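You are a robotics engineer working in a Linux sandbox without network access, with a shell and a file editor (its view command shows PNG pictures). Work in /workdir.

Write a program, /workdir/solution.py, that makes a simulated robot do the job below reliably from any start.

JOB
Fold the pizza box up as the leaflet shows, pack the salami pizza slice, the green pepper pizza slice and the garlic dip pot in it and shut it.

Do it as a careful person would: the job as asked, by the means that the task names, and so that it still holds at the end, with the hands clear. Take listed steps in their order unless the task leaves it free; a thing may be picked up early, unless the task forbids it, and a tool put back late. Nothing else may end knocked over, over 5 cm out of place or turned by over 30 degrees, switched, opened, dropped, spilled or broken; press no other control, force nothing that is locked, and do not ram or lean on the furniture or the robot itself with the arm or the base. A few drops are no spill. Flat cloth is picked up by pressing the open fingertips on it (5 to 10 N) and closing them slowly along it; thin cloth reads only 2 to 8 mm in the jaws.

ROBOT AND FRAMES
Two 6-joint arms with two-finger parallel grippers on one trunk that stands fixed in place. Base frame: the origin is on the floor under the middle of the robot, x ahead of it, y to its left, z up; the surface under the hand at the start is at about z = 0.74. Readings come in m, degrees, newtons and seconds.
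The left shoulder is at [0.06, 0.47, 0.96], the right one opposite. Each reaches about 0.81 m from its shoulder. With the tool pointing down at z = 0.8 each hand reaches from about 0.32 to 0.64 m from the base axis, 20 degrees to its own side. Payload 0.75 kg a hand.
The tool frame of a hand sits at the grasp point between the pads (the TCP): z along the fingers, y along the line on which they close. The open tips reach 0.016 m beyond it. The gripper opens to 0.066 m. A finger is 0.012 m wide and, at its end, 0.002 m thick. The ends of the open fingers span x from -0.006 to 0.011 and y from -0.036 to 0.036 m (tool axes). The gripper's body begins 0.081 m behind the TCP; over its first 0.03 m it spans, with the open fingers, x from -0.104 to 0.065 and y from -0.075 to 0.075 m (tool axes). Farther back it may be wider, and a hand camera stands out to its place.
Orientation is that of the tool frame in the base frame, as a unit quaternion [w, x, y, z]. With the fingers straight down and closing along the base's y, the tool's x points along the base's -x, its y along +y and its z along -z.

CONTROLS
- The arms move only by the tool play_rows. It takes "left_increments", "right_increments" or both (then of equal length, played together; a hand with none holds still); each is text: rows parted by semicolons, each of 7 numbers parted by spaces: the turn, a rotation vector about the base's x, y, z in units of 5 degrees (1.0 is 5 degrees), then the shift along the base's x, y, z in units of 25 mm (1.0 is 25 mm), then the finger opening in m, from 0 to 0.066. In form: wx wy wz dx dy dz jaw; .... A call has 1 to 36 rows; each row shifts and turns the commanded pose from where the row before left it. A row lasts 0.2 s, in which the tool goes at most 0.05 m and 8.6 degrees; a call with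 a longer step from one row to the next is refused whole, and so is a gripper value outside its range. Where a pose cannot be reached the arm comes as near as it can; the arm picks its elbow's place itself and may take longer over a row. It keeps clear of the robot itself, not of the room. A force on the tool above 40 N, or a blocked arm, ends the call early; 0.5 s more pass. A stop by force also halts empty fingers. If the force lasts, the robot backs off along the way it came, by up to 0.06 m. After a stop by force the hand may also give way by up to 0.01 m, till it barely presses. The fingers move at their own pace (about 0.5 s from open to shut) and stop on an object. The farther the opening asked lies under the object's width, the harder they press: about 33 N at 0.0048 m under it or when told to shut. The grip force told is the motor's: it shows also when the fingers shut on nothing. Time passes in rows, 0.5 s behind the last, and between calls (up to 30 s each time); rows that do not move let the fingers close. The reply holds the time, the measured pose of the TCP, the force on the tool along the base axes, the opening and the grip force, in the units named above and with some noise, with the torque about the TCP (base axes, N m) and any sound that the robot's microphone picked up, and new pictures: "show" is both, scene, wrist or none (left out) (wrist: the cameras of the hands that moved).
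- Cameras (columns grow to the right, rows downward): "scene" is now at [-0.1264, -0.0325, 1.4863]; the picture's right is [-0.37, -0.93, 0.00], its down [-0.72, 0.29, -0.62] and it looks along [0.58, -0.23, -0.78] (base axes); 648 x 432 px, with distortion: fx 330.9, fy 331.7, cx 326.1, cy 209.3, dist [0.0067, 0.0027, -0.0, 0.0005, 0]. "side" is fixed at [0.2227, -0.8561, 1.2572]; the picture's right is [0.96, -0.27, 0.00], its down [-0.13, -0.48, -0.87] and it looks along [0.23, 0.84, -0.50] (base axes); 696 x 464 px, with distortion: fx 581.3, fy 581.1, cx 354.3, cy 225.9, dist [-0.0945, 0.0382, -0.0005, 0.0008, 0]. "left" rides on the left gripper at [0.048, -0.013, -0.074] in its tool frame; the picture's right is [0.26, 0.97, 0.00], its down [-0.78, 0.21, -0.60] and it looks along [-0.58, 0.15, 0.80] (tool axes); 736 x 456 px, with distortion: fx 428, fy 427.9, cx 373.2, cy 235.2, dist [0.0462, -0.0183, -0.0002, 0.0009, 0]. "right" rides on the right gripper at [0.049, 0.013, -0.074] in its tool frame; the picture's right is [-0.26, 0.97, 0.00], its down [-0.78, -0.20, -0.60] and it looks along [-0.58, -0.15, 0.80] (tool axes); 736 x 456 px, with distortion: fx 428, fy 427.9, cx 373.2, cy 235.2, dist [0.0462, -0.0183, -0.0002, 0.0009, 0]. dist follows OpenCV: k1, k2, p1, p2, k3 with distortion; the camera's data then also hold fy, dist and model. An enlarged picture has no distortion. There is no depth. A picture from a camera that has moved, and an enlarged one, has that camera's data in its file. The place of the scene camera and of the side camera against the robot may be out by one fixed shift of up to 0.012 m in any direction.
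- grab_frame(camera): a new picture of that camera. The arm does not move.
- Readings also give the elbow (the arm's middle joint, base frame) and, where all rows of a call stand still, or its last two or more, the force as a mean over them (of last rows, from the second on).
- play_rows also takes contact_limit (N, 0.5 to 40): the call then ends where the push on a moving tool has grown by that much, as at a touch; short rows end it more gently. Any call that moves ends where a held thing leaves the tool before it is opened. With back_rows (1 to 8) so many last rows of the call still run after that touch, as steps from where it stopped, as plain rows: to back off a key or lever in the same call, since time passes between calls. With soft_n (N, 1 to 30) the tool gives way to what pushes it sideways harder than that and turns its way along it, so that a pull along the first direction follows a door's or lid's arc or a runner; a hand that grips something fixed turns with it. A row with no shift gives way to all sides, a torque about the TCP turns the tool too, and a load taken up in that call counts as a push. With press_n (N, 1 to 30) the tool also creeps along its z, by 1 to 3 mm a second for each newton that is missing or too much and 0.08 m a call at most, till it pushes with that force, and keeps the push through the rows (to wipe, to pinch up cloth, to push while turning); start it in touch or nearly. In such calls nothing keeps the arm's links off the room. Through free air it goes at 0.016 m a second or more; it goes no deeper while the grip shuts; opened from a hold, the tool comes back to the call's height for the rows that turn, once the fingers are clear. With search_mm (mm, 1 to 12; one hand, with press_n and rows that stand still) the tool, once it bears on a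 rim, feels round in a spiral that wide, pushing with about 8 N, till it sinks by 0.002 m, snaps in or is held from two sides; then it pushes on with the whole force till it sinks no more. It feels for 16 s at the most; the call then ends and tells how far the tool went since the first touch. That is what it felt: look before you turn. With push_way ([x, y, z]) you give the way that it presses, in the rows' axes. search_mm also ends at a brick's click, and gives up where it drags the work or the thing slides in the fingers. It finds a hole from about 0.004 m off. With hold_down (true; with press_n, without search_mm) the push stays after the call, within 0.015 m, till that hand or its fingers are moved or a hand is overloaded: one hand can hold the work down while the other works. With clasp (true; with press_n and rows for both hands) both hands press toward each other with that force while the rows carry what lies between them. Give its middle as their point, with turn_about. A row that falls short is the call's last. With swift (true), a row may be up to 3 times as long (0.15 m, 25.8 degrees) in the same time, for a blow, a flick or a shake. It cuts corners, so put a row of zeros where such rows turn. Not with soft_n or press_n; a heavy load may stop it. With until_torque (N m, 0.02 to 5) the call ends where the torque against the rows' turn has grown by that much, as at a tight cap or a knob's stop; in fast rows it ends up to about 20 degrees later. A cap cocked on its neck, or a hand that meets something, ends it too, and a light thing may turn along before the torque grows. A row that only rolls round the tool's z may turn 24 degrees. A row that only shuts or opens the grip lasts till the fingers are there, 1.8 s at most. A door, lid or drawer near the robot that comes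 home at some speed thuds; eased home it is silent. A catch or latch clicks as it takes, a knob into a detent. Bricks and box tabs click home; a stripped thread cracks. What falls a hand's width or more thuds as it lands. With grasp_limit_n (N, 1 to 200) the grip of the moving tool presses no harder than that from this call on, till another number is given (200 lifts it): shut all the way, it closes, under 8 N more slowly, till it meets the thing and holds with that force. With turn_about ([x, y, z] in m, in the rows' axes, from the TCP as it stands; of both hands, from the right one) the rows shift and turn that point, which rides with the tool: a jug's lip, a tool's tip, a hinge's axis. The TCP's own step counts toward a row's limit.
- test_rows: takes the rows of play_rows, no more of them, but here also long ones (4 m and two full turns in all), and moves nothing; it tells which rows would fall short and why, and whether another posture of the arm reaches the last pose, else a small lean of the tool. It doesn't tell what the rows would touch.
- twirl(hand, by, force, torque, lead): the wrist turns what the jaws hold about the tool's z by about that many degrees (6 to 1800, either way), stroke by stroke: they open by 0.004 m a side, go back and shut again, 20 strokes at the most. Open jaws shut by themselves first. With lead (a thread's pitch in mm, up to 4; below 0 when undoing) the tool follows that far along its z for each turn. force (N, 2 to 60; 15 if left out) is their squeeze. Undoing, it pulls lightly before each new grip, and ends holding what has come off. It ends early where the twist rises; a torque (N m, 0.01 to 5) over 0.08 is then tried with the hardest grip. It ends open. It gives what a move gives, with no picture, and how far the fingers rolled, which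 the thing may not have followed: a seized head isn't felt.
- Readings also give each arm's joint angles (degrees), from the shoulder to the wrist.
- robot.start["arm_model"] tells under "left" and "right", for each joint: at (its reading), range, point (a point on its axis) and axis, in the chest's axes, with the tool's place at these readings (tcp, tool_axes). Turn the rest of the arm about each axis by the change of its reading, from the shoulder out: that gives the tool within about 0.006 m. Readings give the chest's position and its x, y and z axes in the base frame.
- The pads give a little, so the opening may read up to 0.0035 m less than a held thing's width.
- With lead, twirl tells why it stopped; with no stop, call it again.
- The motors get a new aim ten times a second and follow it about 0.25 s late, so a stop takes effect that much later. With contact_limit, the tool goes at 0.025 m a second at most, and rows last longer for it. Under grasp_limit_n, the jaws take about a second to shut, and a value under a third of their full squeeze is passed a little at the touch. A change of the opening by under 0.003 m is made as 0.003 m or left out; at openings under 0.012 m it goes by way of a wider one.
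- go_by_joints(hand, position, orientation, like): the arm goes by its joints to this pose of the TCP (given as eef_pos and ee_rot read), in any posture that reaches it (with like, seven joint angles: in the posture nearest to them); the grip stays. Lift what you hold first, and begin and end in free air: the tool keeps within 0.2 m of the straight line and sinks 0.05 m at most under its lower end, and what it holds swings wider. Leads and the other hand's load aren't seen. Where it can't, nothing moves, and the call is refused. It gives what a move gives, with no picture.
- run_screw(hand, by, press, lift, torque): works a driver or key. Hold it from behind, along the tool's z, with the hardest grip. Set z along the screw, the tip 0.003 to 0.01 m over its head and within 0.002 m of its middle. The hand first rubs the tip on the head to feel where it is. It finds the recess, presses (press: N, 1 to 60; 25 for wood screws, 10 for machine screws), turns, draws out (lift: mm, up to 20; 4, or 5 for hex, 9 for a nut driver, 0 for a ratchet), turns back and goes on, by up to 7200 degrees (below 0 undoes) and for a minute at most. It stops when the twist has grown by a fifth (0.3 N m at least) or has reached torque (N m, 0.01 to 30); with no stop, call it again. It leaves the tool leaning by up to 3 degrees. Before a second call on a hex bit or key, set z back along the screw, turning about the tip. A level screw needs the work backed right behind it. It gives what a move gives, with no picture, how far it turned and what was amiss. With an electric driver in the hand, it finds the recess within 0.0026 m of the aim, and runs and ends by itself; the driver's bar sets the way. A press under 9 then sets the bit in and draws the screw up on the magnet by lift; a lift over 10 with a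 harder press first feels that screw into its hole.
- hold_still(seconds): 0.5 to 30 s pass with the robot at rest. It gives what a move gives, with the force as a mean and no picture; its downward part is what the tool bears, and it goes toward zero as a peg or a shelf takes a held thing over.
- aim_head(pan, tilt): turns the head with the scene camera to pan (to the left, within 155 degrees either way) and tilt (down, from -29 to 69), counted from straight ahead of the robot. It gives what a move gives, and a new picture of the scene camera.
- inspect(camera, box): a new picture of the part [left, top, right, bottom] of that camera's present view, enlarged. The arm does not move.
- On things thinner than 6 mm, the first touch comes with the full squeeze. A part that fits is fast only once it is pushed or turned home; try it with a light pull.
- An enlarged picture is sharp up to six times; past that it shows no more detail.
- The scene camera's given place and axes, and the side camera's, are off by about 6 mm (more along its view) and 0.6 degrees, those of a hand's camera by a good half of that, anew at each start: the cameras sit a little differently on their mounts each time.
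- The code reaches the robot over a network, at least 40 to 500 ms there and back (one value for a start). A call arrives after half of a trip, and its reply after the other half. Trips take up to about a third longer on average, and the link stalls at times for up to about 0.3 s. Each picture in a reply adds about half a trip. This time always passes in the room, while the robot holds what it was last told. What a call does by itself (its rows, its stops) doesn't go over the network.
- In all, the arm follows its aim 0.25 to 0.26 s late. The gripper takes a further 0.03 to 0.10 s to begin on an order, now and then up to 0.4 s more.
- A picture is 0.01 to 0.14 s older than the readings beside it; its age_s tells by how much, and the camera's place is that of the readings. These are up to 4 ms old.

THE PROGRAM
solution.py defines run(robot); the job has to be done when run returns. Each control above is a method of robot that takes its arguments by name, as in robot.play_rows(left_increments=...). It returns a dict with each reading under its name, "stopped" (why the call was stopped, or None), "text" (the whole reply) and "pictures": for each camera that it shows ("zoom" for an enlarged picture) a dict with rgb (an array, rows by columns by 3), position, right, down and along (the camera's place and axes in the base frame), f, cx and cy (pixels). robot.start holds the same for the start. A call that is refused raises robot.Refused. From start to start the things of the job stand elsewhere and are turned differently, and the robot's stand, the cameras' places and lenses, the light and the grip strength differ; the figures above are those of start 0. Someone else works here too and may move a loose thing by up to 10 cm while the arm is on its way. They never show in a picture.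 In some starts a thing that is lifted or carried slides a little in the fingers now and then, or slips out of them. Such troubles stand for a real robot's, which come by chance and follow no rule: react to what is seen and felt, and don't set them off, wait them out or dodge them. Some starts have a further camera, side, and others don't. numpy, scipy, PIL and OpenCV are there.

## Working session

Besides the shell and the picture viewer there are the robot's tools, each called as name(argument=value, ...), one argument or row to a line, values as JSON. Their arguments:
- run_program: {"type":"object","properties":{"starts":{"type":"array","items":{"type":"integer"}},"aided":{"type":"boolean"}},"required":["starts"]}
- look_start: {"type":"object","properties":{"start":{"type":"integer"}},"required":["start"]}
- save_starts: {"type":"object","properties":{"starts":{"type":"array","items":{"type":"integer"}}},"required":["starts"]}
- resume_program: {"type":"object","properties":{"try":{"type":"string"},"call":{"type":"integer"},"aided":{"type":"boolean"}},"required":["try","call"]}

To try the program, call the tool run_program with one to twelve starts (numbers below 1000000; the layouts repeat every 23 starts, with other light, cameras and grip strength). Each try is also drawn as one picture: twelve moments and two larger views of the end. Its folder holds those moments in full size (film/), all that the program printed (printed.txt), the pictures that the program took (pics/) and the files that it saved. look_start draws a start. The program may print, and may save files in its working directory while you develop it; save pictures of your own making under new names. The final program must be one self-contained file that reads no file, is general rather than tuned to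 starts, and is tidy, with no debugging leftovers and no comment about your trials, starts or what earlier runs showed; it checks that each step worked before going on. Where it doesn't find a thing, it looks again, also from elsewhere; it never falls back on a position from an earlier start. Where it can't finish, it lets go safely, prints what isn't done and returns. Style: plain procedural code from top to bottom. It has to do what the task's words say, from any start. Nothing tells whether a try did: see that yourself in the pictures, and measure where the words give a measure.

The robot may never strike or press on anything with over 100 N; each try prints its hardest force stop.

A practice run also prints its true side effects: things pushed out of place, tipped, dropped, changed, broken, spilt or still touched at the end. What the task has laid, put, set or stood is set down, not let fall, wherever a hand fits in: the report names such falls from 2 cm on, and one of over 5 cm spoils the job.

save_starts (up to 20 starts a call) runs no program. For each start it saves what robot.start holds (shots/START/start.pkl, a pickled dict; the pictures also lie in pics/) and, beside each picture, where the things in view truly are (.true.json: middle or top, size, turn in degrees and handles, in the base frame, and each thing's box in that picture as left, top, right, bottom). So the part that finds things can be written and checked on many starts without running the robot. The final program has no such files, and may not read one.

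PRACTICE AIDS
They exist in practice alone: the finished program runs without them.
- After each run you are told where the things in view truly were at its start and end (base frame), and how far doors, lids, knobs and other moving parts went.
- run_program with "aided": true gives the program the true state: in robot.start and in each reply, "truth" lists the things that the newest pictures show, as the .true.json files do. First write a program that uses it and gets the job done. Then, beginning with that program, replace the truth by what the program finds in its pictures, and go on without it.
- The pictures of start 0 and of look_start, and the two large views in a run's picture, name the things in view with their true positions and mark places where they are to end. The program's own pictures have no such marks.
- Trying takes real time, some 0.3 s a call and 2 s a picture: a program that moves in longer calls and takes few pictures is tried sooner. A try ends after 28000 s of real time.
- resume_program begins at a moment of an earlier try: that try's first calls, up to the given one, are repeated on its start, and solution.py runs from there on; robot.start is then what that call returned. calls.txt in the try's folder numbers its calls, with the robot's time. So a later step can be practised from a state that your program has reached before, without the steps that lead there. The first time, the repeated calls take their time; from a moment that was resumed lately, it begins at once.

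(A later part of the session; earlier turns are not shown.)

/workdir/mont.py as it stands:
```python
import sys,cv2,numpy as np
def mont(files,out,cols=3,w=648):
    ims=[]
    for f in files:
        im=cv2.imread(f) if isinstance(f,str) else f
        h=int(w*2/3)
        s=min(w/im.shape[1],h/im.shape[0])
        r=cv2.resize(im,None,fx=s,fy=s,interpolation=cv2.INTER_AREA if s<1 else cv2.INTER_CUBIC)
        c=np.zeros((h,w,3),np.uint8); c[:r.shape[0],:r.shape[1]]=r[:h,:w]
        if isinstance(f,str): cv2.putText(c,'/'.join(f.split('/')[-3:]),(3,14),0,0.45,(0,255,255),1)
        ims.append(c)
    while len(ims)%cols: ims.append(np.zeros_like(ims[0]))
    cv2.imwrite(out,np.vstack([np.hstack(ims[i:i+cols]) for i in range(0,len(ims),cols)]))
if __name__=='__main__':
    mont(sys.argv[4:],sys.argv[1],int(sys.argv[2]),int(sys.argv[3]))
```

run_program(
  starts=[0,2,4,7,9,12,18,21],
  aided=true,
)

```text
start 0: the program ran to its end; ended at 681 s after 291 calls; force stops 1, the hardest at 44 N; side effects: none; picture: runs/039_start0/film.png
truly, at the start (base frame, m): pizza box middle [0.385, 0.073, 0.741], turned 163.0 degrees; salami pizza slice middle [0.597, -0.346, 0.762], turned 95.0 degrees; pizza box inside top [0.384, 0.072, 0.743], turned 163.0 degrees; green pepper pizza slice middle [0.513, -0.36, 0.762], turned 104.0 degrees; garlic dip pot middle [0.426, -0.375, 0.763], turned -80.0 degrees; pizza box right back ear middle [0.238, -0.008, 0.741], turned to 0.0 degrees (shut 90.0, open 0.0); pizza box back wall middle [0.349, -0.043, 0.741], turned to -0.0 degrees (shut 90.0, open 0.0); pizza box right lid wing middle [0.213, -0.126, 0.741], turned to 0.0 degrees (shut 90.0, open 0.0); pizza box right side middle [0.273, 0.107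, 0.741], turned to 0.0 degrees (shut 90.0, open 0.0); pizza box lid middle [0.315, -0.153, 0.741], turned to 0.0 degrees (shut 90.0, open 0.0); pizza box left back ear middle [0.46, -0.076, 0.741], turned to 0.0 degrees (shut 90.0, open 0.0); pizza box left lid wing middle [0.416, -0.188, 0.741], turned to 0.0 degrees (shut 90.0, open 0.0); pizza box left side middle [0.496, 0.039, 0.741], turned to 0.0 degrees (shut 90.0, open 0.0); pizza box lid flap middle [0.282, -0.26, 0.741], turned to 0.0 degrees (shut 90.0, open 0.0); pizza box right front ear middle [0.309, 0.224, 0.741], turned to -0.0 degrees (shut 90.0, open 0.0); pizza box front wall middle [0.42, 0.189, 0.741], turned to -0.0 degrees (shut 90.0, open 0.0)
truly, at the end (base frame, m): pizza box middle [0.389, 0.099, 0.742], turned 173.0 degrees; salami pizza slice middle [0.597, -0.346, 0.762], turned 95.0 degrees; pizza box inside top [0.389, 0.097, 0.743], turned 173.0 degrees; green pepper pizza slice middle [0.513, -0.36, 0.762], turned 104.0 degrees; garlic dip pot middle [0.426, -0.375, 0.763], turned -80.0 degrees; pizza box inner wall middle [0.407, 0.258, 0.781], turned to 18.3 degrees (shut 90.0, open 0.0); pizza box lid flap middle [0.349, -0.248, 0.742], turned to 0.0 degrees (shut 90.0, open 0.0); pizza box wall top middle [0.405, 0.244, 0.758], turned to 27.6 degrees (shut 90.0, open 0.0); pizza box right front ear middle [0.337, 0.203, 0.767], turned to 81.0 degrees (shut 90.0, open 0.0); pizza board middle [0.513, -0.36, 0.746], turned -80.0 degrees; pizza box front wall middle [0.403, 0.218, 0.748], turned to 16.4 degrees (shut 90.0, open 0.0); pizza box left front ear middle [0.463, 0.188, 0.768], turned to 82.7 degrees (shut 90.0, open 0.0); pizza box lid middle [0.362, -0.137, 0.741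], turned to 0.0 degrees (shut 90.0, open 0.0); pizza box right side middle [0.297, 0.109, 0.766], turned to 88.7 degrees (shut 90.0, open 0.0); pizza box right lid wing middle [0.256, -0.128, 0.742], turned to 0.1 degrees (shut 90.0, open 0.0); pizza box left lid wing middle [0.467, -0.152, 0.742], turned to 0.1 degrees (shut 90.0, open 0.0)
truly, parts that move: pizza box right back ear turns from 90 (shut) to 0 (open) degrees: 0 at the start, -65.2 to 165.8 on the way, 87.4 at the end; pizza box back wall turns from 90 (shut) to 0 (open) degrees: -0 at the start, -0.1 to -0 on the way, -0 at the end; pizza box right lid wing turns from 90 (shut) to 0 (open) degrees: 0 at the start, 0 to 0.1 on the way, 0.1 at the end; pizza box right side turns from 90 (shut) to 0 (open) degrees: 0 at the start, 0 to 158.4 on the way, 88.7 at the end; pizza box lid turns from 90 (shut) to 0 (open) degrees: 0 at the start, 0 to 0 on the way, 0 at the end; pizza box left back ear turns from 90 (shut) to 0 (open) degrees: 0 at the start, -77.4 to 155.8 on the way, 81.5 at the end; pizza box left lid wing turns from 90 (shut) to 0 (open) degrees: 0 at the start, 0 to 0.1 on the way, 0.1 at the end; pizza box left side turns from 90 (shut) to 0 (open) degrees: 0 at the start, 0 to 160.6 on the way, 86.6 at the end
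TROUBLE the inner wall has not locked

start 2: the program ran to its end; ended at 223 s after 82 calls; force stops 0; side effects: none; picture: runs/039_start2/film.png
truly, at the start (base frame, m): pizza box middle [0.414, 0.11, 0.741], turned 144.0 degrees; salami pizza slice middle [0.515, -0.425, 0.762], turned 85.0 degrees; pizza box inside top [0.413, 0.109, 0.743], turned 144.0 degrees; green pepper pizza slice middle [0.43, -0.425, 0.762], turned 94.0 degrees; garlic dip pot middle [0.342, -0.424, 0.763], turned -90.0 degrees; pizza box back wall middle [0.342, 0.012, 0.741], turned to -0.0 degrees (shut 90.0, open 0.0); pizza box lid middle [0.274, -0.081, 0.741], turned to -0.0 degrees (shut 90.0, open 0.0); pizza box right back ear middle [0.249, 0.081, 0.741], turned to 0.0 degrees (shut 90.0, open 0.0); pizza box right lid wing middle [0.186, -0.021, 0.741], turned to 0.0 degrees (shut 90.0, open 0.0); pizza box left back ear middle [0.436, -0.056, 0.741], turned to 0.0 degrees (shut 90.0, open 0.0); pizza box left lid wing middle [0.357, -0.147, 0.741], turned to 0.0 degrees (shut 90.0, open 0.0); pizza box lid flap middle [0.208, -0.171, 0.741], turned to 0.0 degrees (shut 90.0, open 0.0); pizza box right side middle [0.32, 0.179, 0.741], turned to 0.0 degrees (shut 90.0, open 0.0); pizza box left side middle [0.508, 0.041, 0.741], turned to 0.0 degrees (shut 90.0, open 0.0); pizza board middle [0.43, -0.425, 0.746], turned -90.0 degrees; pizza box front wall middle [0.486, 0.208, 0.741], turned to -0.0 degrees (shut 90.0, open 0.0)
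truly, at the end (base frame, m): pizza box middle [0.424, 0.122, 0.742], turned 173.0 degrees; salami pizza slice middle [0.515, -0.425, 0.762], turned 85.0 degrees; pizza box inside top [0.424, 0.12, 0.743], turned 173.0 degrees; green pepper pizza slice middle [0.43, -0.425, 0.762], turned 94.0 degrees; garlic dip pot middle [0.342, -0.424, 0.763], turned -90.0 degrees; pizza board middle [0.43, -0.425, 0.746], turned -90.0 degrees; pizza box right front ear middle [0.324, 0.258, 0.742], turned to 0.0 degrees (shut 90.0, open 0.0); pizza box inner wall middle [0.446, 0.297, 0.742], turned to -0.0 degrees (shut 90.0, open 0.0); pizza box wall top middle [0.442, 0.27, 0.742], turned to -0.0 degrees (shut 90.0, open 0.0); pizza box front wall middle [0.439, 0.242, 0.742], turned to 0.0 degrees (shut 90.0, open 0.0); pizza box lid flap middle [0.381, -0.224, 0.742], turned to 0.0 degrees (shut 90.0, open 0.0); pizza box right side middle [0.309, 0.136, 0.742], turned to 0.0 degrees (shut 90.0, open 0.0); pizza box left front ear middle [0.554, 0.229, 0.742], turned to 0.0 degrees (shut 90.0, open 0.0); pizza box right lid wing middle [0.289, -0.104, 0.742], turned to 0.1 degrees (shut 90.0, open 0.0); pizza box lid middle [0.395, -0.114, 0.741], turned to 0.0 degrees (shut 90.0, open 0.0); pizza box left lid wing middle [0.5, -0.13, 0.742], turned to 0.1 degrees (shut 90.0, open 0.0)
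truly, parts that move: pizza box back wall turns from 90 (shut) to 0 (open) degrees: -0 at the start, -0 to -0 on the way, -0 at the end; pizza box lid turns from 90 (shut) to 0 (open) degrees: -0 at the start, -0 to -0 on the way, 0 at the end; pizza box right back ear turns from 90 (shut) to 0 (open) degrees: 0 at the start, 0 to 0 on the way, 0 at the end; pizza box right lid wing turns from 90 (shut) to 0 (open) degrees: 0 at the start, 0 to 0.1 on the way, 0.1 at the end; pizza box left back ear turns from 90 (shut) to 0 (open) degrees: 0 at the start, 0 to 0 on the way, 0 at the end; pizza box left lid wing turns from 90 (shut) to 0 (open) degrees: 0 at the start, 0 to 0.1 on the way, 0.1 at the end; pizza box lid flap turns from 90 (shut) to 0 (open) degrees: 0 at the start, 0 to 0 on the way, 0 at the end; pizza box right side turns from 90 (shut) to 0 (open) degrees: 0 at the start, 0 to 0 on the way, 0 at the end
TROUBLE the blank could not be slid into place

start 4: the program ran to its end; ended at 1265 s after 539 calls; force stops 1, the hardest at 40 N; side effects: none; picture: runs/039_start4/film.png
truly, at the start (base frame, m): pizza box middle [0.401, 0.068, 0.741], turned -179.0 degrees; salami pizza slice middle [0.535, -0.366, 0.762], turned 95.0 degrees; pizza box inside top [0.401, 0.066, 0.743], turned -179.0 degrees; green pepper pizza slice middle [0.451, -0.381, 0.762], turned 104.0 degrees; garlic dip pot middle [0.364, -0.396, 0.763], turned -80.0 degrees; pizza box right back ear middle [0.286, -0.054, 0.741], turned to 0.0 degrees (shut 90.0, open 0.0); pizza box right side middle [0.285, 0.067, 0.741], turned to 0.0 degrees (shut 90.0, open 0.0); pizza box back wall middle [0.402, -0.054, 0.741], turned to -0.0 degrees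 (shut 90.0, open 0.0); pizza box right lid wing middle [0.297, -0.174, 0.741], turned to 0.0 degrees (shut 90.0, open 0.0); pizza box right front ear middle [0.284, 0.189, 0.741], turned to -0.0 degrees (shut 90.0, open 0.0); pizza board middle [0.451, -0.381, 0.746], turned -80.0 degrees; pizza box lid middle [0.403, -0.17, 0.741], turned to 0.0 degrees (shut 90.0, open 0.0); pizza box front wall middle [0.4, 0.189, 0.741], turned to -0.0 degrees (shut 90.0, open 0.0); pizza box left back ear middle [0.518, -0.052, 0.741], turned to 0.0 degrees (shut 90.0, open 0.0); pizza box left side middle [0.517, 0.069, 0.741], turned to 0.0 degrees (shut 90.0, open 0.0); pizza box wall top middle [0.399, 0.217, 0.741], turned to -0.0 degrees (shut 90.0, open 0.0)
truly, at the end (base frame, m): pizza box middle [0.362, 0.109, 0.741], turned 173.0 degrees; salami pizza slice middle [0.405, 0.091, 0.753], turned 69.0 degrees; pizza box inside top [0.361, 0.108, 0.743], turned 173.0 degrees; green pepper pizza slice middle [0.318, 0.105, 0.753], turned 96.0 degrees; garlic dip pot middle [0.37, 0.152, 0.754], turned -87.0 degrees; pizza board middle [0.451, -0.381, 0.746], turned -80.0 degrees; pizza box wall top middle [0.373, 0.202, 0.791], turned to 89.6 degrees (shut 90.0, open 0.0); pizza box right front ear middle [0.311, 0.21, 0.766], turned to 89.6 degrees (shut 90.0, open 0.0); pizza box front wall middle [0.374, 0.205, 0.766], turned to 89.4 degrees (shut 90.0, open 0.0); pizza box inner wall middle [0.373, 0.198, 0.766], turned to 89.6 degrees (shut 90.0, open 0.0); pizza box lid flap middle [0.372, 0.194, 0.77], turned to 87.0 degrees (shut 90.0, open 0.0); pizza box left front ear middle [0.435, 0.194, 0.766], turned to 89.6 degrees (shut 90.0, open 0.0); pizza box right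 side middle [0.271, 0.121, 0.766], turned to 89.6 degrees (shut 90.0, open 0.0); pizza box right lid wing middle [0.275, 0.116, 0.771], turned to 90.3 degrees (shut 90.0, open 0.0); pizza box lid middle [0.361, 0.102, 0.79], turned to 92.6 degrees (shut 90.0, open 0.0); pizza box left lid wing middle [0.445, 0.095, 0.771], turned to 98.4 degrees (shut 90.0, open 0.0)
truly, parts that move: pizza box right back ear turns from 90 (shut) to 0 (open) degrees: 0 at the start, -63.9 to 158.2 on the way, 90 at the end; pizza box right side turns from 90 (shut) to 0 (open) degrees: 0 at the start, 0 to 158.1 on the way, 89.6 at the end; pizza box back wall turns from 90 (shut) to 0 (open) degrees: -0 at the start, -0.5 to 90.5 on the way, 90.5 at the end; pizza box right lid wing turns from 90 (shut) to 0 (open) degrees: 0 at the start, 0 to 163.2 on the way, 90.3 at the end; pizza box right front ear turns from 90 (shut) to 0 (open) degrees: -0 at the start, -69 to 161.2 on the way, 89.6 at the end; pizza box lid turns from 90 (shut) to 0 (open) degrees: 0 at the start, -0.9 to 94.3 on the way, 92.6 at the end; pizza box front wall turns from 90 (shut) to 0 (open) degrees: -0 at the start, -0 to 90.6 on the way, 89.4 at the end; pizza box left back ear turns from 90 (shut) to 0 (open) degrees: 0 at the start, -76.7 to 157.3 on the way, 90 at the end

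start 7: the program ran to its end; ended at 1231 s after 541 calls; force stops 0; side effects: none; picture: runs/039_start7/film.png
truly, at the start (base frame, m): pizza box middle [0.429, 0.085, 0.741], turned -167.0 degrees; salami pizza slice middle [0.518, -0.404, 0.762], turned 92.0 degrees; pizza box inside top [0.429, 0.083, 0.743], turned -167.0 degrees; green pepper pizza slice middle [0.433, -0.415, 0.762], turned 101.0 degrees; garlic dip pot middle [0.346, -0.426, 0.763], turned -83.0 degrees; pizza box right back ear middle [0.343, -0.059, 0.741], turned to 0.0 degrees (shut 90.0, open 0.0); pizza box right side middle [0.316, 0.058, 0.741], turned to 0.0 degrees (shut 90.0, open 0.0); pizza board middle [0.433, -0.415, 0.746], turned -83.0 degrees; pizza box back wall middle [0.456, -0.034, 0.741], turned to -0.0 degrees (shut 90.0, open 0.0); pizza box right lid wing middle [0.38, -0.174, 0.741], turned to 0.0 degrees (shut 90.0, open 0.0); pizza box right front ear middle [0.288, 0.178, 0.741], turned to -0.0 degrees (shut 90.0, open 0.0); pizza box lid flap middle [0.507, -0.255, 0.741], turned to 0.0 degrees (shut 90.0, open 0.0); pizza box lid middle [0.482, -0.147, 0.741], turned to 0.0 degrees (shut 90.0, open 0.0); pizza box front wall middle [0.402, 0.203, 0.741], turned to -0.0 degrees (shut 90.0, open 0.0); pizza box wall top middle [0.395, 0.23, 0.741], turned to -0.0 degrees (shut 90.0, open 0.0); pizza box left back ear middle [0.569, -0.007, 0.741], turned to 0.0 degrees (shut 90.0, open 0.0)
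truly, at the end (base frame, m): pizza box middle [0.345, 0.082, 0.742], turned 175.0 degrees; salami pizza slice middle [0.387, 0.068, 0.753], turned 72.0 degrees; pizza box inside top [0.345, 0.08, 0.743], turned 175.0 degrees; green pepper pizza slice middle [0.303, 0.079, 0.753], turned 98.0 degrees; garlic dip pot middle [0.35, 0.127, 0.754], turned -88.0 degrees; pizza board middle [0.433, -0.415, 0.746], turned -83.0 degrees; pizza box wall top middle [0.354, 0.175, 0.79], turned to 94.9 degrees (shut 90.0, open 0.0); pizza box right front ear middle [0.292, 0.181, 0.766], turned to 89.6 degrees (shut 90.0, open 0.0); pizza box front wall middle [0.354, 0.178, 0.766], turned to 89.4 degrees (shut 90.0, open 0.0); pizza box inner wall middle [0.354, 0.171, 0.766], turned to 84.2 degrees (shut 90.0, open 0.0); pizza box left front ear middle [0.416, 0.169, 0.766], turned to 89.6 degrees (shut 90.0, open 0.0); pizza box right side middle [0.254, 0.09, 0.766], turned to 90.0 degrees (shut 90.0, open 0.0); pizza box lid flap middle [0.339, 0.015, 0.974], turned to -1.1 degrees (shut 90.0, open 0.0); pizza box left side middle [0.437, 0.073, 0.766], turned to 89.8 degrees (shut 90.0, open 0.0); pizza box lid middle [0.336, -0.018, 0.867], turned to 56.2 degrees (shut 90.0, open 0.0); pizza box right lid wing middle [0.251, 0.009, 0.865], turned to 90.8 degrees (shut 90.0, open 0.0)
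truly, parts that move: pizza box right back ear turns from 90 (shut) to 0 (open) degrees: 0 at the start, -63.5 to 167.6 on the way, 88.4 at the end; pizza box right side turns from 90 (shut) to 0 (open) degrees: 0 at the start, 0 to 158.2 on the way, 90 at the end; pizza box back wall turns from 90 (shut) to 0 (open) degrees: -0 at the start, -0.1 to 90.7 on the way, 89.4 at the end; pizza box right lid wing turns from 90 (shut) to 0 (open) degrees: 0 at the start, 0 to 165.2 on the way, 90.8 at the end; pizza box right front ear turns from 90 (shut) to 0 (open) degrees: -0 at the start, -69.2 to 158 on the way, 89.6 at the end; pizza box lid flap turns from 90 (shut) to 0 (open) degrees: 0 at the start, -36.8 to 138.1 on the way, -1.1 at the end; pizza box lid turns from 90 (shut) to 0 (open) degrees: 0 at the start, -0.1 to 91.7 on the way, 56.2 at the end; pizza box front wall turns from 90 (shut) to 0 (open) degrees: -0 at the start, -0 to 90.6 on the way, 89.4 at the end

start 9: the program ran to its end; ended at 1137 s after 536 calls; force stops 0; side effects: none; picture: runs/039_start9/film.png
truly, at the start (base frame, m): pizza box middle [0.39, 0.07, 0.741], turned 159.0 degrees; salami pizza slice middle [0.576, -0.376, 0.762], turned 85.0 degrees; pizza box inside top [0.389, 0.068, 0.743], turned 159.0 degrees; green pepper pizza slice middle [0.491, -0.376, 0.762], turned 94.0 degrees; garlic dip pot middle [0.403, -0.375, 0.763], turned -90.0 degrees; pizza box back wall middle [0.346, -0.043, 0.741], turned to -0.0 degrees (shut 90.0, open 0.0); pizza box right side middle [0.281, 0.112, 0.741], turned to 0.0 degrees (shut 90.0, open 0.0); pizza box right back ear middle [0.238, -0.001, 0.741], turned to 0.0 degrees (shut 90.0, open 0.0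); pizza board middle [0.491, -0.376, 0.746], turned -90.0 degrees; pizza box lid flap middle [0.263, -0.255, 0.741], turned to 0.0 degrees (shut 90.0, open 0.0); pizza box left side middle [0.498, 0.028, 0.741], turned to 0.0 degrees (shut 90.0, open 0.0); pizza box left back ear middle [0.454, -0.085, 0.741], turned to 0.0 degrees (shut 90.0, open 0.0); pizza box left lid wing middle [0.401, -0.193, 0.741], turned to 0.0 degrees (shut 90.0, open 0.0); pizza box front wall middle [0.433, 0.183, 0.741], turned to -0.0 degrees (shut 90.0, open 0.0); pizza box lid middle [0.304, -0.152, 0.741], turned to 0.0 degrees (shut 90.0, open 0.0); pizza box right front ear middle [0.326, 0.226, 0.741], turned to -0.0 degrees (shut 90.0, open 0.0)
truly, at the end (base frame, m): pizza box middle [0.352, 0.087, 0.742], turned 173.0 degrees; salami pizza slice middle [0.396, 0.074, 0.753], turned 70.0 degrees; pizza box inside top [0.352, 0.085, 0.743], turned 173.0 degrees; green pepper pizza slice middle [0.307, 0.084, 0.753], turned 96.0 degrees; garlic dip pot middle [0.357, 0.131, 0.754], turned -97.0 degrees; pizza board middle [0.491, -0.376, 0.746], turned -90.0 degrees; pizza box wall top middle [0.364, 0.18, 0.79], turned to 94.9 degrees (shut 90.0, open 0.0); pizza box right front ear middle [0.302, 0.187, 0.766], turned to 89.6 degrees (shut 90.0, open 0.0); pizza box front wall middle [0.364, 0.183, 0.766], turned to 89.4 degrees (shut 90.0, open 0.0); pizza box inner wall middle [0.363, 0.176, 0.766], turned to 84.2 degrees (shut 90.0, open 0.0); pizza box left front ear middle [0.425, 0.172, 0.766], turned to 89.6 degrees (shut 90.0, open 0.0); pizza box right side middle [0.261, 0.098, 0.766], turned to 90.1 degrees (shut 90.0, open 0.0); pizza box lid flap middle [0.344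, 0.02, 0.974], turned to -1.5 degrees (shut 90.0, open 0.0); pizza box left side middle [0.443, 0.076, 0.766], turned to 89.7 degrees (shut 90.0, open 0.0); pizza box right lid wing middle [0.257, 0.017, 0.865], turned to 92.2 degrees (shut 90.0, open 0.0); pizza box lid middle [0.34, -0.012, 0.867], turned to 56.3 degrees (shut 90.0, open 0.0)
truly, parts that move: pizza box back wall turns from 90 (shut) to 0 (open) degrees: -0 at the start, -0.2 to 90.6 on the way, 88.9 at the end; pizza box right side turns from 90 (shut) to 0 (open) degrees: 0 at the start, 0 to 158.6 on the way, 90.1 at the end; pizza box right back ear turns from 90 (shut) to 0 (open) degrees: 0 at the start, -65.9 to 167.7 on the way, 90 at the end; pizza box lid flap turns from 90 (shut) to 0 (open) degrees: 0 at the start, -37 to 136.6 on the way, -1.5 at the end; pizza box left side turns from 90 (shut) to 0 (open) degrees: 0 at the start, 0 to 159.1 on the way, 89.7 at the end; pizza box left back ear turns from 90 (shut) to 0 (open) degrees: 0 at the start, -70.2 to 157.1 on the way, 90 at the end; pizza box left lid wing turns from 90 (shut) to 0 (open) degrees: 0 at the start, 0 to 167 on the way, 96.6 at the end; pizza box front wall turns from 90 (shut) to 0 (open) degrees: -0 at the start, -0 to 90.8 on the way, 89.4 at the end

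start 12: the program ran to its end; ended at 1227 s after 516 calls; force stops 0; side effects: none; picture: runs/039_start12/film.png
truly, at the start (base frame, m): pizza box middle [0.392, 0.131, 0.741], turned -179.0 degrees; salami pizza slice middle [0.501, -0.368, 0.762], turned 89.0 degrees; pizza box inside top [0.392, 0.129, 0.743], turned -179.0 degrees; green pepper pizza slice middle [0.416, -0.373, 0.762], turned 98.0 degrees; garlic dip pot middle [0.328, -0.379, 0.763], turned -86.0 degrees; pizza box right back ear middle [0.277, 0.009, 0.741], turned to 0.0 degrees (shut 90.0, open 0.0); pizza box lid flap middle [0.396, -0.218, 0.741], turned to 0.0 degrees (shut 90.0, open 0.0); pizza box back wall middle [0.393, 0.009, 0.741], turned to -0.0 degrees (shut 90.0, open 0.0); pizza box right side middle [0.276, 0.129, 0.741], turned to 0.0 degrees (shut 90.0, open 0.0); pizza box right lid wing middle [0.288, -0.111, 0.741], turned to 0.0 degrees (shut 90.0, open 0.0); pizza board middle [0.416, -0.373, 0.746], turned -86.0 degrees; pizza box lid middle [0.395, -0.107, 0.741], turned to 0.0 degrees (shut 90.0, open 0.0); pizza box left back ear middle [0.509, 0.011, 0.741], turned to 0.0 degrees (shut 90.0, open 0.0); pizza box left lid wing middle [0.501, -0.109, 0.741], turned to 0.0 degrees (shut 90.0, open 0.0); pizza box right front ear middle [0.275, 0.252, 0.741], turned to -0.0 degrees (shut 90.0, open 0.0); pizza box left side middle [0.508, 0.132, 0.741], turned to 0.0 degrees (shut 90.0, open 0.0)
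truly, at the end (base frame, m): pizza box middle [0.345, 0.084, 0.741], turned 174.0 degrees; salami pizza slice middle [0.391, 0.073, 0.753], turned 69.0 degrees; pizza box inside top [0.345, 0.083, 0.743], turned 174.0 degrees; green pepper pizza slice middle [0.301, 0.082, 0.753], turned 96.0 degrees; garlic dip pot middle [0.35, 0.129, 0.754], turned -92.0 degrees; pizza board middle [0.416, -0.373, 0.746], turned -86.0 degrees; pizza box wall top middle [0.355, 0.177, 0.79], turned to 93.3 degrees (shut 90.0, open 0.0); pizza box right front ear middle [0.293, 0.184, 0.766], turned to 89.6 degrees (shut 90.0, open 0.0); pizza box front wall middle [0.355, 0.181, 0.766], turned to 89.4 degrees (shut 90.0, open 0.0); pizza box inner wall middle [0.354, 0.173, 0.766], turned to 85.9 degrees (shut 90.0, open 0.0); pizza box left front ear middle [0.417, 0.171, 0.766], turned to 89.6 degrees (shut 90.0, open 0.0); pizza box right side middle [0.254, 0.094, 0.766], turned to 90.0 degrees (shut 90.0, open 0.0); pizza box lid flap middle [0.337, 0.015, 0.974], turned to -1.4 degrees (shut 90.0, open 0.0); pizza box left side middle [0.436, 0.075, 0.766], turned to 89.5 degrees (shut 90.0, open 0.0); pizza box lid middle [0.334, -0.017, 0.867], turned to 55.7 degrees (shut 90.0, open 0.0); pizza box right lid wing middle [0.25, 0.012, 0.865], turned to 90.6 degrees (shut 90.0, open 0.0)
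truly, parts that move: pizza box right back ear turns from 90 (shut) to 0 (open) degrees: 0 at the start, -62.3 to 165 on the way, 87.4 at the end; pizza box lid flap turns from 90 (shut) to 0 (open) degrees: 0 at the start, -36.9 to 137.7 on the way, -1.4 at the end; pizza box back wall turns from 90 (shut) to 0 (open) degrees: -0 at the start, -0.2 to 90.6 on the way, 89.7 at the end; pizza box right side turns from 90 (shut) to 0 (open) degrees: 0 at the start, 0 to 157.4 on the way, 90 at the end; pizza box right lid wing turns from 90 (shut) to 0 (open) degrees: 0 at the start, 0 to 163.5 on the way, 90.6 at the end; pizza box lid turns from 90 (shut) to 0 (open) degrees: 0 at the start, 0 to 91.2 on the way, 55.7 at the end; pizza box left back ear turns from 90 (shut) to 0 (open) degrees: 0 at the start, -76.6 to 154.6 on the way, 90 at the end; pizza box left lid wing turns from 90 (shut) to 0 (open) degrees: 0 at the start, 0 to 168.5 on the way, 97.4 at the end

start 18: the program ran to its end; ended at 398 s after 185 calls; force stops 0; side effects: none; picture: runs/039_start18/film.png
truly, at the start (base frame, m): pizza box middle [0.397, 0.115, 0.741], turned 149.0 degrees; salami pizza slice middle [0.557, -0.401, 0.762], turned 92.0 degrees; pizza box inside top [0.396, 0.114, 0.743], turned 149.0 degrees; green pepper pizza slice middle [0.473, -0.412, 0.762], turned 101.0 degrees; garlic dip pot middle [0.385, -0.422, 0.763], turned -83.0 degrees; pizza box back wall middle [0.334, 0.011, 0.741], turned to -0.0 degrees (shut 90.0, open 0.0); pizza board middle [0.473, -0.411, 0.746], turned -83.0 degrees; pizza box left back ear middle [0.433, -0.049, 0.741], turned to 0.0 degrees (shut 90.0, open 0.0); pizza box right back ear middle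 [0.235, 0.072, 0.741], turned to 0.0 degrees (shut 90.0, open 0.0); pizza box lid middle [0.273, -0.088, 0.741], turned to 0.0 degrees (shut 90.0, open 0.0); pizza box left side middle [0.496, 0.054, 0.741], turned to 0.0 degrees (shut 90.0, open 0.0); pizza box left lid wing middle [0.362, -0.146, 0.741], turned to 0.0 degrees (shut 90.0, open 0.0); pizza box right side middle [0.298, 0.175, 0.741], turned to 0.0 degrees (shut 90.0, open 0.0); pizza box right lid wing middle [0.181, -0.035, 0.741], turned to 0.0 degrees (shut 90.0, open 0.0); pizza box front wall middle [0.46, 0.218, 0.741], turned to -0.0 degrees (shut 90.0, open 0.0); pizza box lid flap middle [0.215, -0.183, 0.741], turned to 0.0 degrees (shut 90.0, open 0.0)
truly, at the end (base frame, m): pizza box middle [0.415, 0.125, 0.742], turned 176.0 degrees; salami pizza slice middle [0.557, -0.401, 0.762], turned 92.0 degrees; pizza box inside top [0.415, 0.123, 0.743], turned 176.0 degrees; green pepper pizza slice middle [0.473, -0.412, 0.762], turned 101.0 degrees; garlic dip pot middle [0.385, -0.422, 0.763], turned -83.0 degrees; pizza box right front ear middle [0.309, 0.256, 0.742], turned to 0.0 degrees (shut 90.0, open 0.0); pizza box inner wall middle [0.429, 0.301, 0.742], turned to -0.0 degrees (shut 90.0, open 0.0); pizza box wall top middle [0.426, 0.274, 0.742], turned to -0.0 degrees (shut 90.0, open 0.0); pizza board middle [0.473, -0.411, 0.746], turned -83.0 degrees; pizza box front wall middle [0.424, 0.246, 0.742], turned to 0.0 degrees (shut 90.0, open 0.0); pizza box lid flap middle [0.388, -0.223, 0.742], turned to 0.0 degrees (shut 90.0, open 0.0); pizza box right side middle [0.299, 0.134, 0.742], turned to 0.0 degrees (shut 90.0, open 0.0); pizza box left front ear middle [0.54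, 0.238, 0.742], turned to 0.0 degrees (shut 90.0, open 0.0); pizza box right lid wing middle [0.291, -0.107, 0.742], turned to 0.1 degrees (shut 90.0, open 0.0); pizza box lid middle [0.397, -0.111, 0.741], turned to -0.0 degrees (shut 90.0, open 0.0); pizza box left side middle [0.531, 0.116, 0.742], turned to 0.0 degrees (shut 90.0, open 0.0)
truly, parts that move: pizza box back wall turns from 90 (shut) to 0 (open) degrees: -0 at the start, -0 to -0 on the way, 0 at the end; pizza box left back ear turns from 90 (shut) to 0 (open) degrees: 0 at the start, 0 to 0 on the way, 0 at the end; pizza box right back ear turns from 90 (shut) to 0 (open) degrees: 0 at the start, 0 to 0 on the way, 0 at the end; pizza box lid turns from 90 (shut) to 0 (open) degrees: 0 at the start, 0 to 0 on the way, -0 at the end; pizza box left side turns from 90 (shut) to 0 (open) degrees: 0 at the start, 0 to 0 on the way, 0 at the end; pizza box left lid wing turns from 90 (shut) to 0 (open) degrees: 0 at the start, 0 to 0.1 on the way, 0.1 at the end; pizza box right side turns from 90 (shut) to 0 (open) degrees: 0 at the start, 0 to 0 on the way, 0 at the end; pizza box right lid wing turns from 90 (shut) to 0 (open) degrees: 0 at the start, 0 to 0.1 on the way, 0.1 at the end
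TROUBLE the near side does not stay folded

start 21: the program ran to its end; ended at 1268 s after 541 calls; force stops 0; side effects: none; picture: runs/039_start21/film.png
truly, at the start (base frame, m): pizza box middle [0.425, 0.127, 0.741], turned 177.0 degrees; salami pizza slice middle [0.499, -0.365, 0.762], turned 93.0 degrees; pizza box inside top [0.425, 0.125, 0.743], turned 177.0 degrees; green pepper pizza slice middle [0.414, -0.376, 0.762], turned 102.0 degrees; garlic dip pot middle [0.327, -0.388, 0.763], turned -82.0 degrees; pizza box right side middle [0.309, 0.133, 0.741], turned to 0.0 degrees (shut 90.0, open 0.0); pizza box right back ear middle [0.303, 0.012, 0.741], turned to 0.0 degrees (shut 90.0, open 0.0); pizza box back wall middle [0.419, 0.006, 0.741], turned to -0.0 degrees (shut 90.0, open 0.0); pizza board middle [0.414, -0.376, 0.746], turned -82.0 degrees; pizza box right lid wing middle [0.307, -0.108, 0.741], turned to 0.0 degrees (shut 90.0, open 0.0); pizza box right front ear middle [0.315, 0.255, 0.741], turned to -0.0 degrees (shut 90.0, open 0.0); pizza box lid middle [0.413, -0.11, 0.741], turned to 0.0 degrees (shut 90.0, open 0.0); pizza box front wall middle [0.431, 0.248, 0.741], turned to -0.0 degrees (shut 90.0, open 0.0); pizza box left side middle [0.541, 0.121, 0.741], turned to 0.0 degrees (shut 90.0, open 0.0); pizza box left back ear middle [0.535, 0.001, 0.741], turned to 0.0 degrees (shut 90.0, open 0.0); pizza box lid flap middle [0.408, -0.221, 0.741], turned to 0.0 degrees (shut 90.0, open 0.0)
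truly, at the end (base frame, m): pizza box middle [0.347, 0.093, 0.741], turned 173.0 degrees; salami pizza slice middle [0.388, 0.078, 0.753], turned 70.0 degrees; pizza box inside top [0.347, 0.091, 0.743], turned 173.0 degrees; green pepper pizza slice middle [0.3, 0.087, 0.753], turned 97.0 degrees; garlic dip pot middle [0.352, 0.136, 0.754], turned -86.0 degrees; pizza board middle [0.414, -0.376, 0.746], turned -82.0 degrees; pizza box wall top middle [0.358, 0.186, 0.79], turned to 94.5 degrees (shut 90.0, open 0.0); pizza box right front ear middle [0.296, 0.193, 0.766], turned to 89.6 degrees (shut 90.0, open 0.0); pizza box front wall middle [0.358, 0.189, 0.766], turned to 89.5 degrees (shut 90.0, open 0.0); pizza box inner wall middle [0.357, 0.182, 0.766], turned to 84.6 degrees (shut 90.0, open 0.0); pizza box left front ear middle [0.42, 0.178, 0.766], turned to 89.6 degrees (shut 90.0, open 0.0); pizza box right side middle [0.256, 0.104, 0.766], turned to 90.1 degrees (shut 90.0, open 0.0); pizza box lid flap middle [0.339, 0.024, 0.974], turned to -1.1 degrees (shut 90.0, open 0.0); pizza box left side middle [0.438, 0.082, 0.766], turned to 89.8 degrees (shut 90.0, open 0.0); pizza box right lid wing middle [0.251, 0.022, 0.865], turned to 89.5 degrees (shut 90.0, open 0.0); pizza box lid middle [0.335, -0.008, 0.867], turned to 55.7 degrees (shut 90.0, open 0.0)
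truly, parts that move: pizza box right side turns from 90 (shut) to 0 (open) degrees: 0 at the start, 0 to 158.6 on the way, 90.1 at the end; pizza box right back ear turns from 90 (shut) to 0 (open) degrees: 0 at the start, -66.1 to 165.6 on the way, 87.5 at the end; pizza box back wall turns from 90 (shut) to 0 (open) degrees: -0 at the start, -0 to 90.6 on the way, 89.6 at the end; pizza box right lid wing turns from 90 (shut) to 0 (open) degrees: 0 at the start, 0 to 162.1 on the way, 89.5 at the end; pizza box right front ear turns from 90 (shut) to 0 (open) degrees: -0 at the start, -70.7 to 158.7 on the way, 89.6 at the end; pizza box lid turns from 90 (shut) to 0 (open) degrees: 0 at the start, 0 to 91.2 on the way, 55.7 at the end; pizza box front wall turns from 90 (shut) to 0 (open) degrees: -0 at the start, -0 to 90.6 on the way, 89.5 at the end; pizza box left side turns from 90 (shut) to 0 (open) degrees: 0 at the start, 0 to 160.7 on the way, 89.8 at the end
```

```bash
cd /workdir; cat > lg.sh <<'E'
# lg.sh run start [from to]
awk -v a=${3:-0} -v b=${4:-9999} '$1+0>=a && $1+0<=b' /workdir/runs/$1_start$2/log.txt | sed 's/  */ /g; s/\[ /[/g; s/\. / /g; s/\.\]/]/g' | cut -c1-${W:-170}
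E
sh lg.sh 039 2; sh lg.sh 039 18 0 95; for s in 4 7; do sh lg.sh 039 $s | sed -n '/MARK shut/,$p'; done
```

```text
0 MARK calibrate
43 cal [409.2 114.5 -35.3] [-0.6 -0.1 0.3 -0.6 2.4 0.6] [1.6 0.2 -0.4 -2.3 -1 -1.5] [97 100 100 97 93 100 99 100 97 95 80 98 100 95 93 86 90 100]
43 MARK fold_sides
47 look [409.2 114.5 -35.1] vis [0.2 0.2 -0.3] 0.99 {}
53 look [419.1 124.7 -18.1] vis [0.1 0 -0.2] 0.96 {}
58 look [419.1 124.7 -18.1] vis [0.3 0.1 -0.2] 0.94 {}
64 look [418.1 124.7 -11.1] vis [0.6 -0.2 0.1] 0.95 {}
67 look [418.1 124.7 -11.1] vis [0.7 -0.2 0.1] 0.94 {}
73 look [418.1 125.7 -8.1] vis [0.9 -0.1 0.2] 0.99 {}
76 look [418.1 125.7 -8.1] vis [1.1 -0 0.2] 0.98 {}
82 look [419 126.7 -6.1] vis [0.6 -0.4 0 ] 1.00 {}
82 TROUBLE the blank could not be slid into place
82 END {}
0 MARK calibrate
43 cal [404.2 110.8 -31.7] [-0.7 -0.1 -0.3 3.2 -1.9 -1.6] [0.3 0.3 -0.2 -2 -1.3 0 ] [98 96 97 97 100 99 100 100 98 97 82 98 99 96 95 83 95 100]
43 MARK fold_sides
47 look [404.2 110.8 -31.3] vis [-0.1 -0.1 -0.4] 0.99 {}
53 look [420.2 125.8 -13.3] vis [0 -0 0.4] 0.98 {}
57 look [420.2 125.8 -13.3] vis [0.2 -0.1 0.4] 0.97 {}
63 look [419.3 127.8 -6.3] vis [0.2 -0.5 -0 ] 1.00 {}
66 look [419.3 127.8 -6.3] vis [0.4 -0.5 -0.1] 0.99 {}
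72 look [418.3 127.8 -4.3] vis [0.7 -0.2 -0.2] 1.00 {}
75 look [418.3 127.8 -4.3] vis [0.8 -0.2 -0.2] 1.00 {}
81 look [418.3 127.8 -4.3] vis [0.4 -0.3 0.4] 1.00 {}
85 look [419.3 126.8 -4.3] vis [0.2 0.1 0.3] 1.00 {}
86 >> right hand out of reach, approached as far as the arm can: row 26 (row 26: joint 2 at its end (1 is at the shoulder); short by 0.01 m and 2.0 degrees)
87 >> right hand out of reach, approached as far as the arm can: row 1 (row 1: joint 2 at its end (1 is at the shoulder); short by 0.036 m and 6.0 degrees)
91 edge r [-10 39.3 23.9] F [2 4 1] gap 65.7 box -0 -0 -0 0.0
92 toe r [-3.8 30.6 26.3] F [-4 -10 -5] gap 65.7 box -0 -0 -0 0.0
93 arc 14 r [-0.9 24.3 42.6] F [-2 -5 -6] gap 65.7 box -1 -0 -0 0.0
94 arc 22 r [3.2 21.9 50.6] F [-1 1 -5] gap 65.7 box -1 -0 -0 0.0
95 arc 30 r [15 16.9 56.6] F [-1 -3 -6] gap 65.7 box -1 -0 -0 0.0
489 MARK shut_lid
495 rim l [92.1 40 37.3] F [0 -2 1] gap 2.0 box 1 0 -0 -0.0 -0.0? 99.6? 90.3? 79.0?
498 pinch r [81.8 -265 23.7] F [1 3 3] gap 2.3 box 0 2 -0 0.0? -0.0 99.3 90.3 79.0
499 raised r [85.6 -176.7 147 ] F [-9 -19 0] gap 3.5 box 2 6 -0 0.0? 12.8 94.0 90.3 79.0
504 look [353.2 106.1 -6.7] vis [-0.3 1.6 0.2] 0.51 {}
505 under r [28.5 -311.6 27.3] F [-6 -9 6] gap 0.0 box 3 6 0 0.0? -0.9 98.4 90.3 79.0
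506 lid 51 r [22.8 -230.2 167.5] F [-2 -2 -7] gap 0.0 box 1 4 -1 0.0? 12.2 98.4 90.3 79.0
507 lid 90 r [21.8 -101.5 145.4] F [-5 -11 2] gap 0.0 box 1 4 -1 77.3 12.1 98.4 90.3 79.0
508 lid 129 r [21.8 -41 116 ] F [-5 -10 3] gap 0.0 box 1 4 -1 90.5 35.4 98.4 90.3 79.0
512 look [355.2 110.1 -7.7] vis [-0.1 1.3 0.4] 1.00 {'back wall': 90.5, 'lid': 35.8, 'far back ear': 90.0, 'near back ear': 90.0}
514 ajar r [19.9 -19.2 70.3] F [-6 -13 7] gap 0.0 box -0 2 1 90.5 77.5 98.4 90.3? 78.9
515 look [355.1 113.1 -6.7] vis [0.1 1.2 -0.5] 1.00 {'lid': 77.5}
520 tuck l [15.5 93.3 69.6] F [-6 20 8] gap 0.0 box 1 1 0 90.5 77.4 98.4 90.3? 80.9
520 r [20.9 -20.3 70.4] F [-6 -19 10] gap 0.0 box 1 1 0 
522 STOP stopped in row 5 (right hand): the force on the tool passed its limit 
522 tuck l [14.7 110 74.9] F [-1 1 0] gap 0.0 box 1 -0 0 90.4 77.5 98.4 90.3? 79.4
522 r [21.3 -26.7 85.4] F [-2 -5 1] gap 0.0 box 1 -0 0 
523 tuck l [0.7 69.3 65.8] F [-1 1 3] gap 0.0 box 0 -3 0 87.7 94.3 98.4 90.3? 85.4
523 r [17.8 -15.4 53.6] F [2 -2 5] gap 0.0 box 0 -3 0 
525 tuck l [6.8 104.8 72.9] F [7 -3 -6] gap 0.0 box 0 -3 0 87.8 94.3 98.4 90.3? 85.5
525 r [17.7 -15.4 53.5] F [-2 -3 6] gap 0.0 box 0 -3 0 
526 home 12 r [17.8 -12.9 53.2] F [-6 -13 12] gap 0.0 box 0 -2 0 90.5 91.5 98.4 90.3? 88.8
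527 home 16 r [18.1 -12.3 53.1] F [-2 -4 17] gap 0.0 box 0 -2 0 90.5 91.5 98.4 90.3? 88.9
528 look [355.2 112.1 -6.7] vis [-0.1 0.7 -0.2] 1.00 {'lid': 91.5, 'flap': 88.9}
529 press l [3.6 70.7 47.8] F [-1 0 7] gap 0.0 box 1 -1 0 90.5 91.5 98.4 90.3? 88.9
537 look [356.2 112.1 -6.7] vis [-1.1 0.6 -0.2] 1.00 {}
539 look [356.2 112.1 -6.7] vis [-1.1 0.7 -0.2] 0.99 {}
539 MARK end
539 END {'front wall': 89.4, 'wall top': 89.6, 'inner wall': 89.6, 'back wall': 90.5, 'lid': 92.6, 'flap': 87.0, 'far side': 89.6, 'near side': 89.6, 'far front ear': 89.
493 MARK shut_lid
497 rim l [91 40.3 36.5] F [-2 -1 8] gap 1.9 box 0 -1 1 0.0 -0.0? 92.6? 91.0? 78.0?
502 pinch r [89.6 -262.1 27.7] F [2 1 0] gap 2.4 box 0 -1 1 0.1 0.0 91.1 91.0? 78.0
503 raised r [88 -170.6 147.8] F [-10 -19 0] gap 2.6 box 0 -1 1 43.9 12.3 89.8 91.0? 78.0
508 look [350.4 101.1 -6.6] vis [-0.5 1.4 0.4] 0.84 {'back wall': 10.7}
509 under r [24 -306.8 27.1] F [-4 -3 5] gap 0.0 box 1 -0 -0 10.7? 1.5 92.3 90.9 78.0
510 lid 51 r [23.1 -232 167.8] F [0 -1 -7] gap 0.0 box 1 -0 -0 10.7? 12.7 92.3 90.9 78.0
511 lid 90 r [19.9 -104.5 145.7] F [-5 -9 1] gap 0.0 box 1 -0 -0 78.9 13.1 92.3 90.9 78.0
512 lid 129 r [20.7 -42 116.4] F [-4 -10 3] gap 0.0 box 1 -0 -0 90.5 39.2 92.3 90.9 78.0
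516 look [351.4 102.1 -6.6] vis [-1 1.3 0.4] 0.93 {'back wall': 90.5, 'lid': 39.8, 'far back ear': 90.0}
518 ajar r [20.9 -16.1 71.6] F [-5 -11 8] gap 0.0 box 1 -0 -0 90.5 77.6 92.3 90.9 77.8
519 look [351.4 103.1 -6.6] vis [-1 0.3 0.3] 0.91 {'lid': 77.6}
522 tuck l [-1.2 68.8 69 ] F [-7 7 4] gap 0.0 box 0 -19 2 86.9 86.5 92.2 90.8 56.0
522 r [15.8 -13.2 67.4] F [1 -1 4] gap 0.0 box 0 -19 2 
524 tuck l [-3.6 64.6 64.6] F [0 1 5] gap 0.0 box 0 -20 2 89.2 87.9 92.2 90.8 33.4
524 r [15.6 -10.7 61.1] F [-4 -7 10] gap 0.0 box 0 -20 2 
525 tuck l [-5.3 71.9 60.8] F [2 -3 1] gap 0.0 box 0 -20 2 90.1 88.8 92.2 90.8 2.5
525 r [15.6 -9.8 57.8] F [-3 -7 14] gap 0.0 box 0 -20 2 
527 tuck l [0.3 108.6 67.3] F [7 -3 -6] gap 0.0 box 0 -20 2 90.5 88.5 92.2 90.8 1.9
527 r [15.6 -9.3 57.8] F [0 2 16] gap 0.0 box 0 -20 2 
528 home 12 r [16.1 -8.4 58.1] F [-4 -8 21] gap 0.0 box 1 -18 2 90.6 88.5 92.2 90.8 1.3
529 home 16 r [16.4 -7.9 58 ] F [-2 -2 24] gap 0.0 box 1 -17 2 90.6 88.4 92.2 90.8 0.4
530 look [349.5 86.1 -4.6] vis [-0.5 1.3 -0.3] 0.90 {'lid': 88.4, 'flap': 0.4}
531 press l [2.2 70 53.4] F [-3 1 17] gap 0.0 box 0 -1 0 89.9 90.2 92.2 90.8 -36.4
539 look [349.5 86.1 -4.6] vis [-0.3 0.2 -0.5] 0.70 {'wall top': 94.9, 'inner wall': 84.2, 'lid': 56.2}
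541 look [349.5 86.1 -4.6] vis [-0.2 0.4 -0.5] 0.75 {}
541 MARK end
541 END {'front wall': 89.4, 'wall top': 94.9, 'inner wall': 84.2, 'back wall': 89.4, 'lid': 56.2, 'flap': -1.1, 'far side': 89.8, 'near side': 90.0, 'far front ear': 89.
```

```bash
cd /workdir; for s in 9 12 21; do sh lg.sh 039 $s | sed -n '/ajar/,/home 12/p'; done; python3 mont.py m.png 3 640 $(ls runs/039_start7/p51[69]_zoom.jpg runs/039_start7/p52[36]_zoom.jpg runs/039_start4/p521_zoom.jpg runs/039_start4/p539_zoom.jpg)
```

```text
512 ajar r [17.8 -16.9 67.5] F [-4 -7 5] gap 0.0 box -0 -2 -0 90.5 81.5 96.6 92.2 67.2
513 look [351.3 102.1 -6.5] vis [0 1.3 -0.3] 0.96 {'lid': 81.5, 'flap': 67.2}
517 tuck l [-2.1 67.3 69.5] F [-6 6 3] gap 0.0 box -0 -16 0 87.0 87.6 96.6 92.2 49.6
517 r [10.9 -14.8 65.7] F [6 6 -3] gap 0.0 box -0 -16 0 
519 tuck l [-3.4 63.2 66.3] F [0 1 3] gap 0.0 box 0 -17 0 90.5 86.8 96.6 92.2 33.1
519 r [10.5 -10.5 61.4] F [-2 -6 10] gap 0.0 box 0 -17 0 
520 tuck l [-4.9 71.1 62.4] F [1 -2 4] gap 0.0 box 0 -17 0 90.5 88.4 96.6 92.2 3.2
520 r [10.4 -10.3 58.5] F [-4 -9 15] gap 0.0 box 0 -17 0 
522 tuck l [-0.5 107 68.8] F [6 -3 -6] gap 0.0 box -0 -16 0 90.5 88.4 96.6 92.2 2.8
522 r [10.8 -9.7 58.4] F [-1 0 15] gap 0.0 box -0 -16 0 
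523 home 12 r [11.7 -8.1 58.5] F [-5 -9 21] gap 0.0 box 1 -15 0 90.6 88.4 96.6 92.2 2.2
491 ajar r [18.3 -17.9 70.5] F [-6 -11 7] gap 0.0 box 1 -1 -0 90.5 77.6 97.4 90.6 77.6
492 look [349.5 102.1 -6.8] vis [-1 0.9 -0.3] 0.91 {'lid': 77.6}
497 tuck l [-2.8 69.4 68.7] F [-6 6 3] gap 0.0 box 0 -18 1 86.9 86.6 97.4 90.6 55.3
497 r [12.7 -16.5 66.3] F [4 5 1] gap 0.0 box 0 -18 1 
499 tuck l [-6 63.7 65.4] F [1 1 3] gap 0.0 box 0 -19 1 90.5 86.8 97.4 90.6 33.6
499 r [11.8 -12.1 60.4] F [-5 -10 11] gap 0.0 box 0 -19 1 
500 tuck l [-7.3 70.3 61.9] F [1 -2 3] gap 0.0 box 0 -19 1 90.5 88.5 97.4 90.6 1.6
500 r [11.8 -12 57 ] F [-1 -5 17] gap 0.0 box 0 -19 1 
502 tuck l [-3 106.6 67.1] F [7 -3 -6] gap 0.0 box 0 -19 1 90.5 88.6 97.4 90.6 0.9
502 r [11.7 -11.8 57 ] F [-5 -9 14] gap 0.0 box 0 -19 1 
503 home 12 r [12.2 -10.9 56.9] F [-7 -15 22] gap 0.0 box 0 -19 1 90.6 88.5 97.4 90.6 0.2
516 ajar r [20.8 -15.9 71.7] F [-5 -14 8] gap 0.0 box 1 1 -0 90.5 77.6 98.7 89.5 78.1
517 look [350.4 107.9 -6.8] vis [-0.5 0.5 -0.2] 0.91 {'lid': 77.6}
522 tuck l [-1.5 68.4 69.2] F [-7 7 3] gap 0.0 box 0 -14 0 87.0 87.7 98.7 89.5 48.9
522 r [13.6 -13.9 65.3] F [-2 -6 3] gap 0.0 box 0 -14 0 
524 tuck l [-3 66.4 64.2] F [-1 2 5] gap 0.0 box 0 -14 0 89.4 88.0 98.7 89.5 28.8
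524 r [13.6 -11.6 60.9] F [-1 -4 11] gap 0.0 box 0 -14 0 
525 tuck l [-5.4 70.6 60.9] F [1 -3 2] gap 0.0 box 0 -14 0 90.5 88.4 98.7 89.5 2.9
525 r [13.7 -10.5 58.2] F [-2 -7 18] gap 0.0 box 0 -14 0 
527 tuck l [0.4 106.6 67.1] F [7 -3 -4] gap 0.0 box 0 -14 0 90.5 88.4 98.7 89.5 2.6
527 r [13.8 -10.1 58.2] F [1 2 15] gap 0.0 box 0 -14 0 
528 home 12 r [14.3 -8.9 58.3] F [-3 -6 21] gap 0.0 box 0 -13 0 90.6 88.4 98.7 89.5 2.0
```

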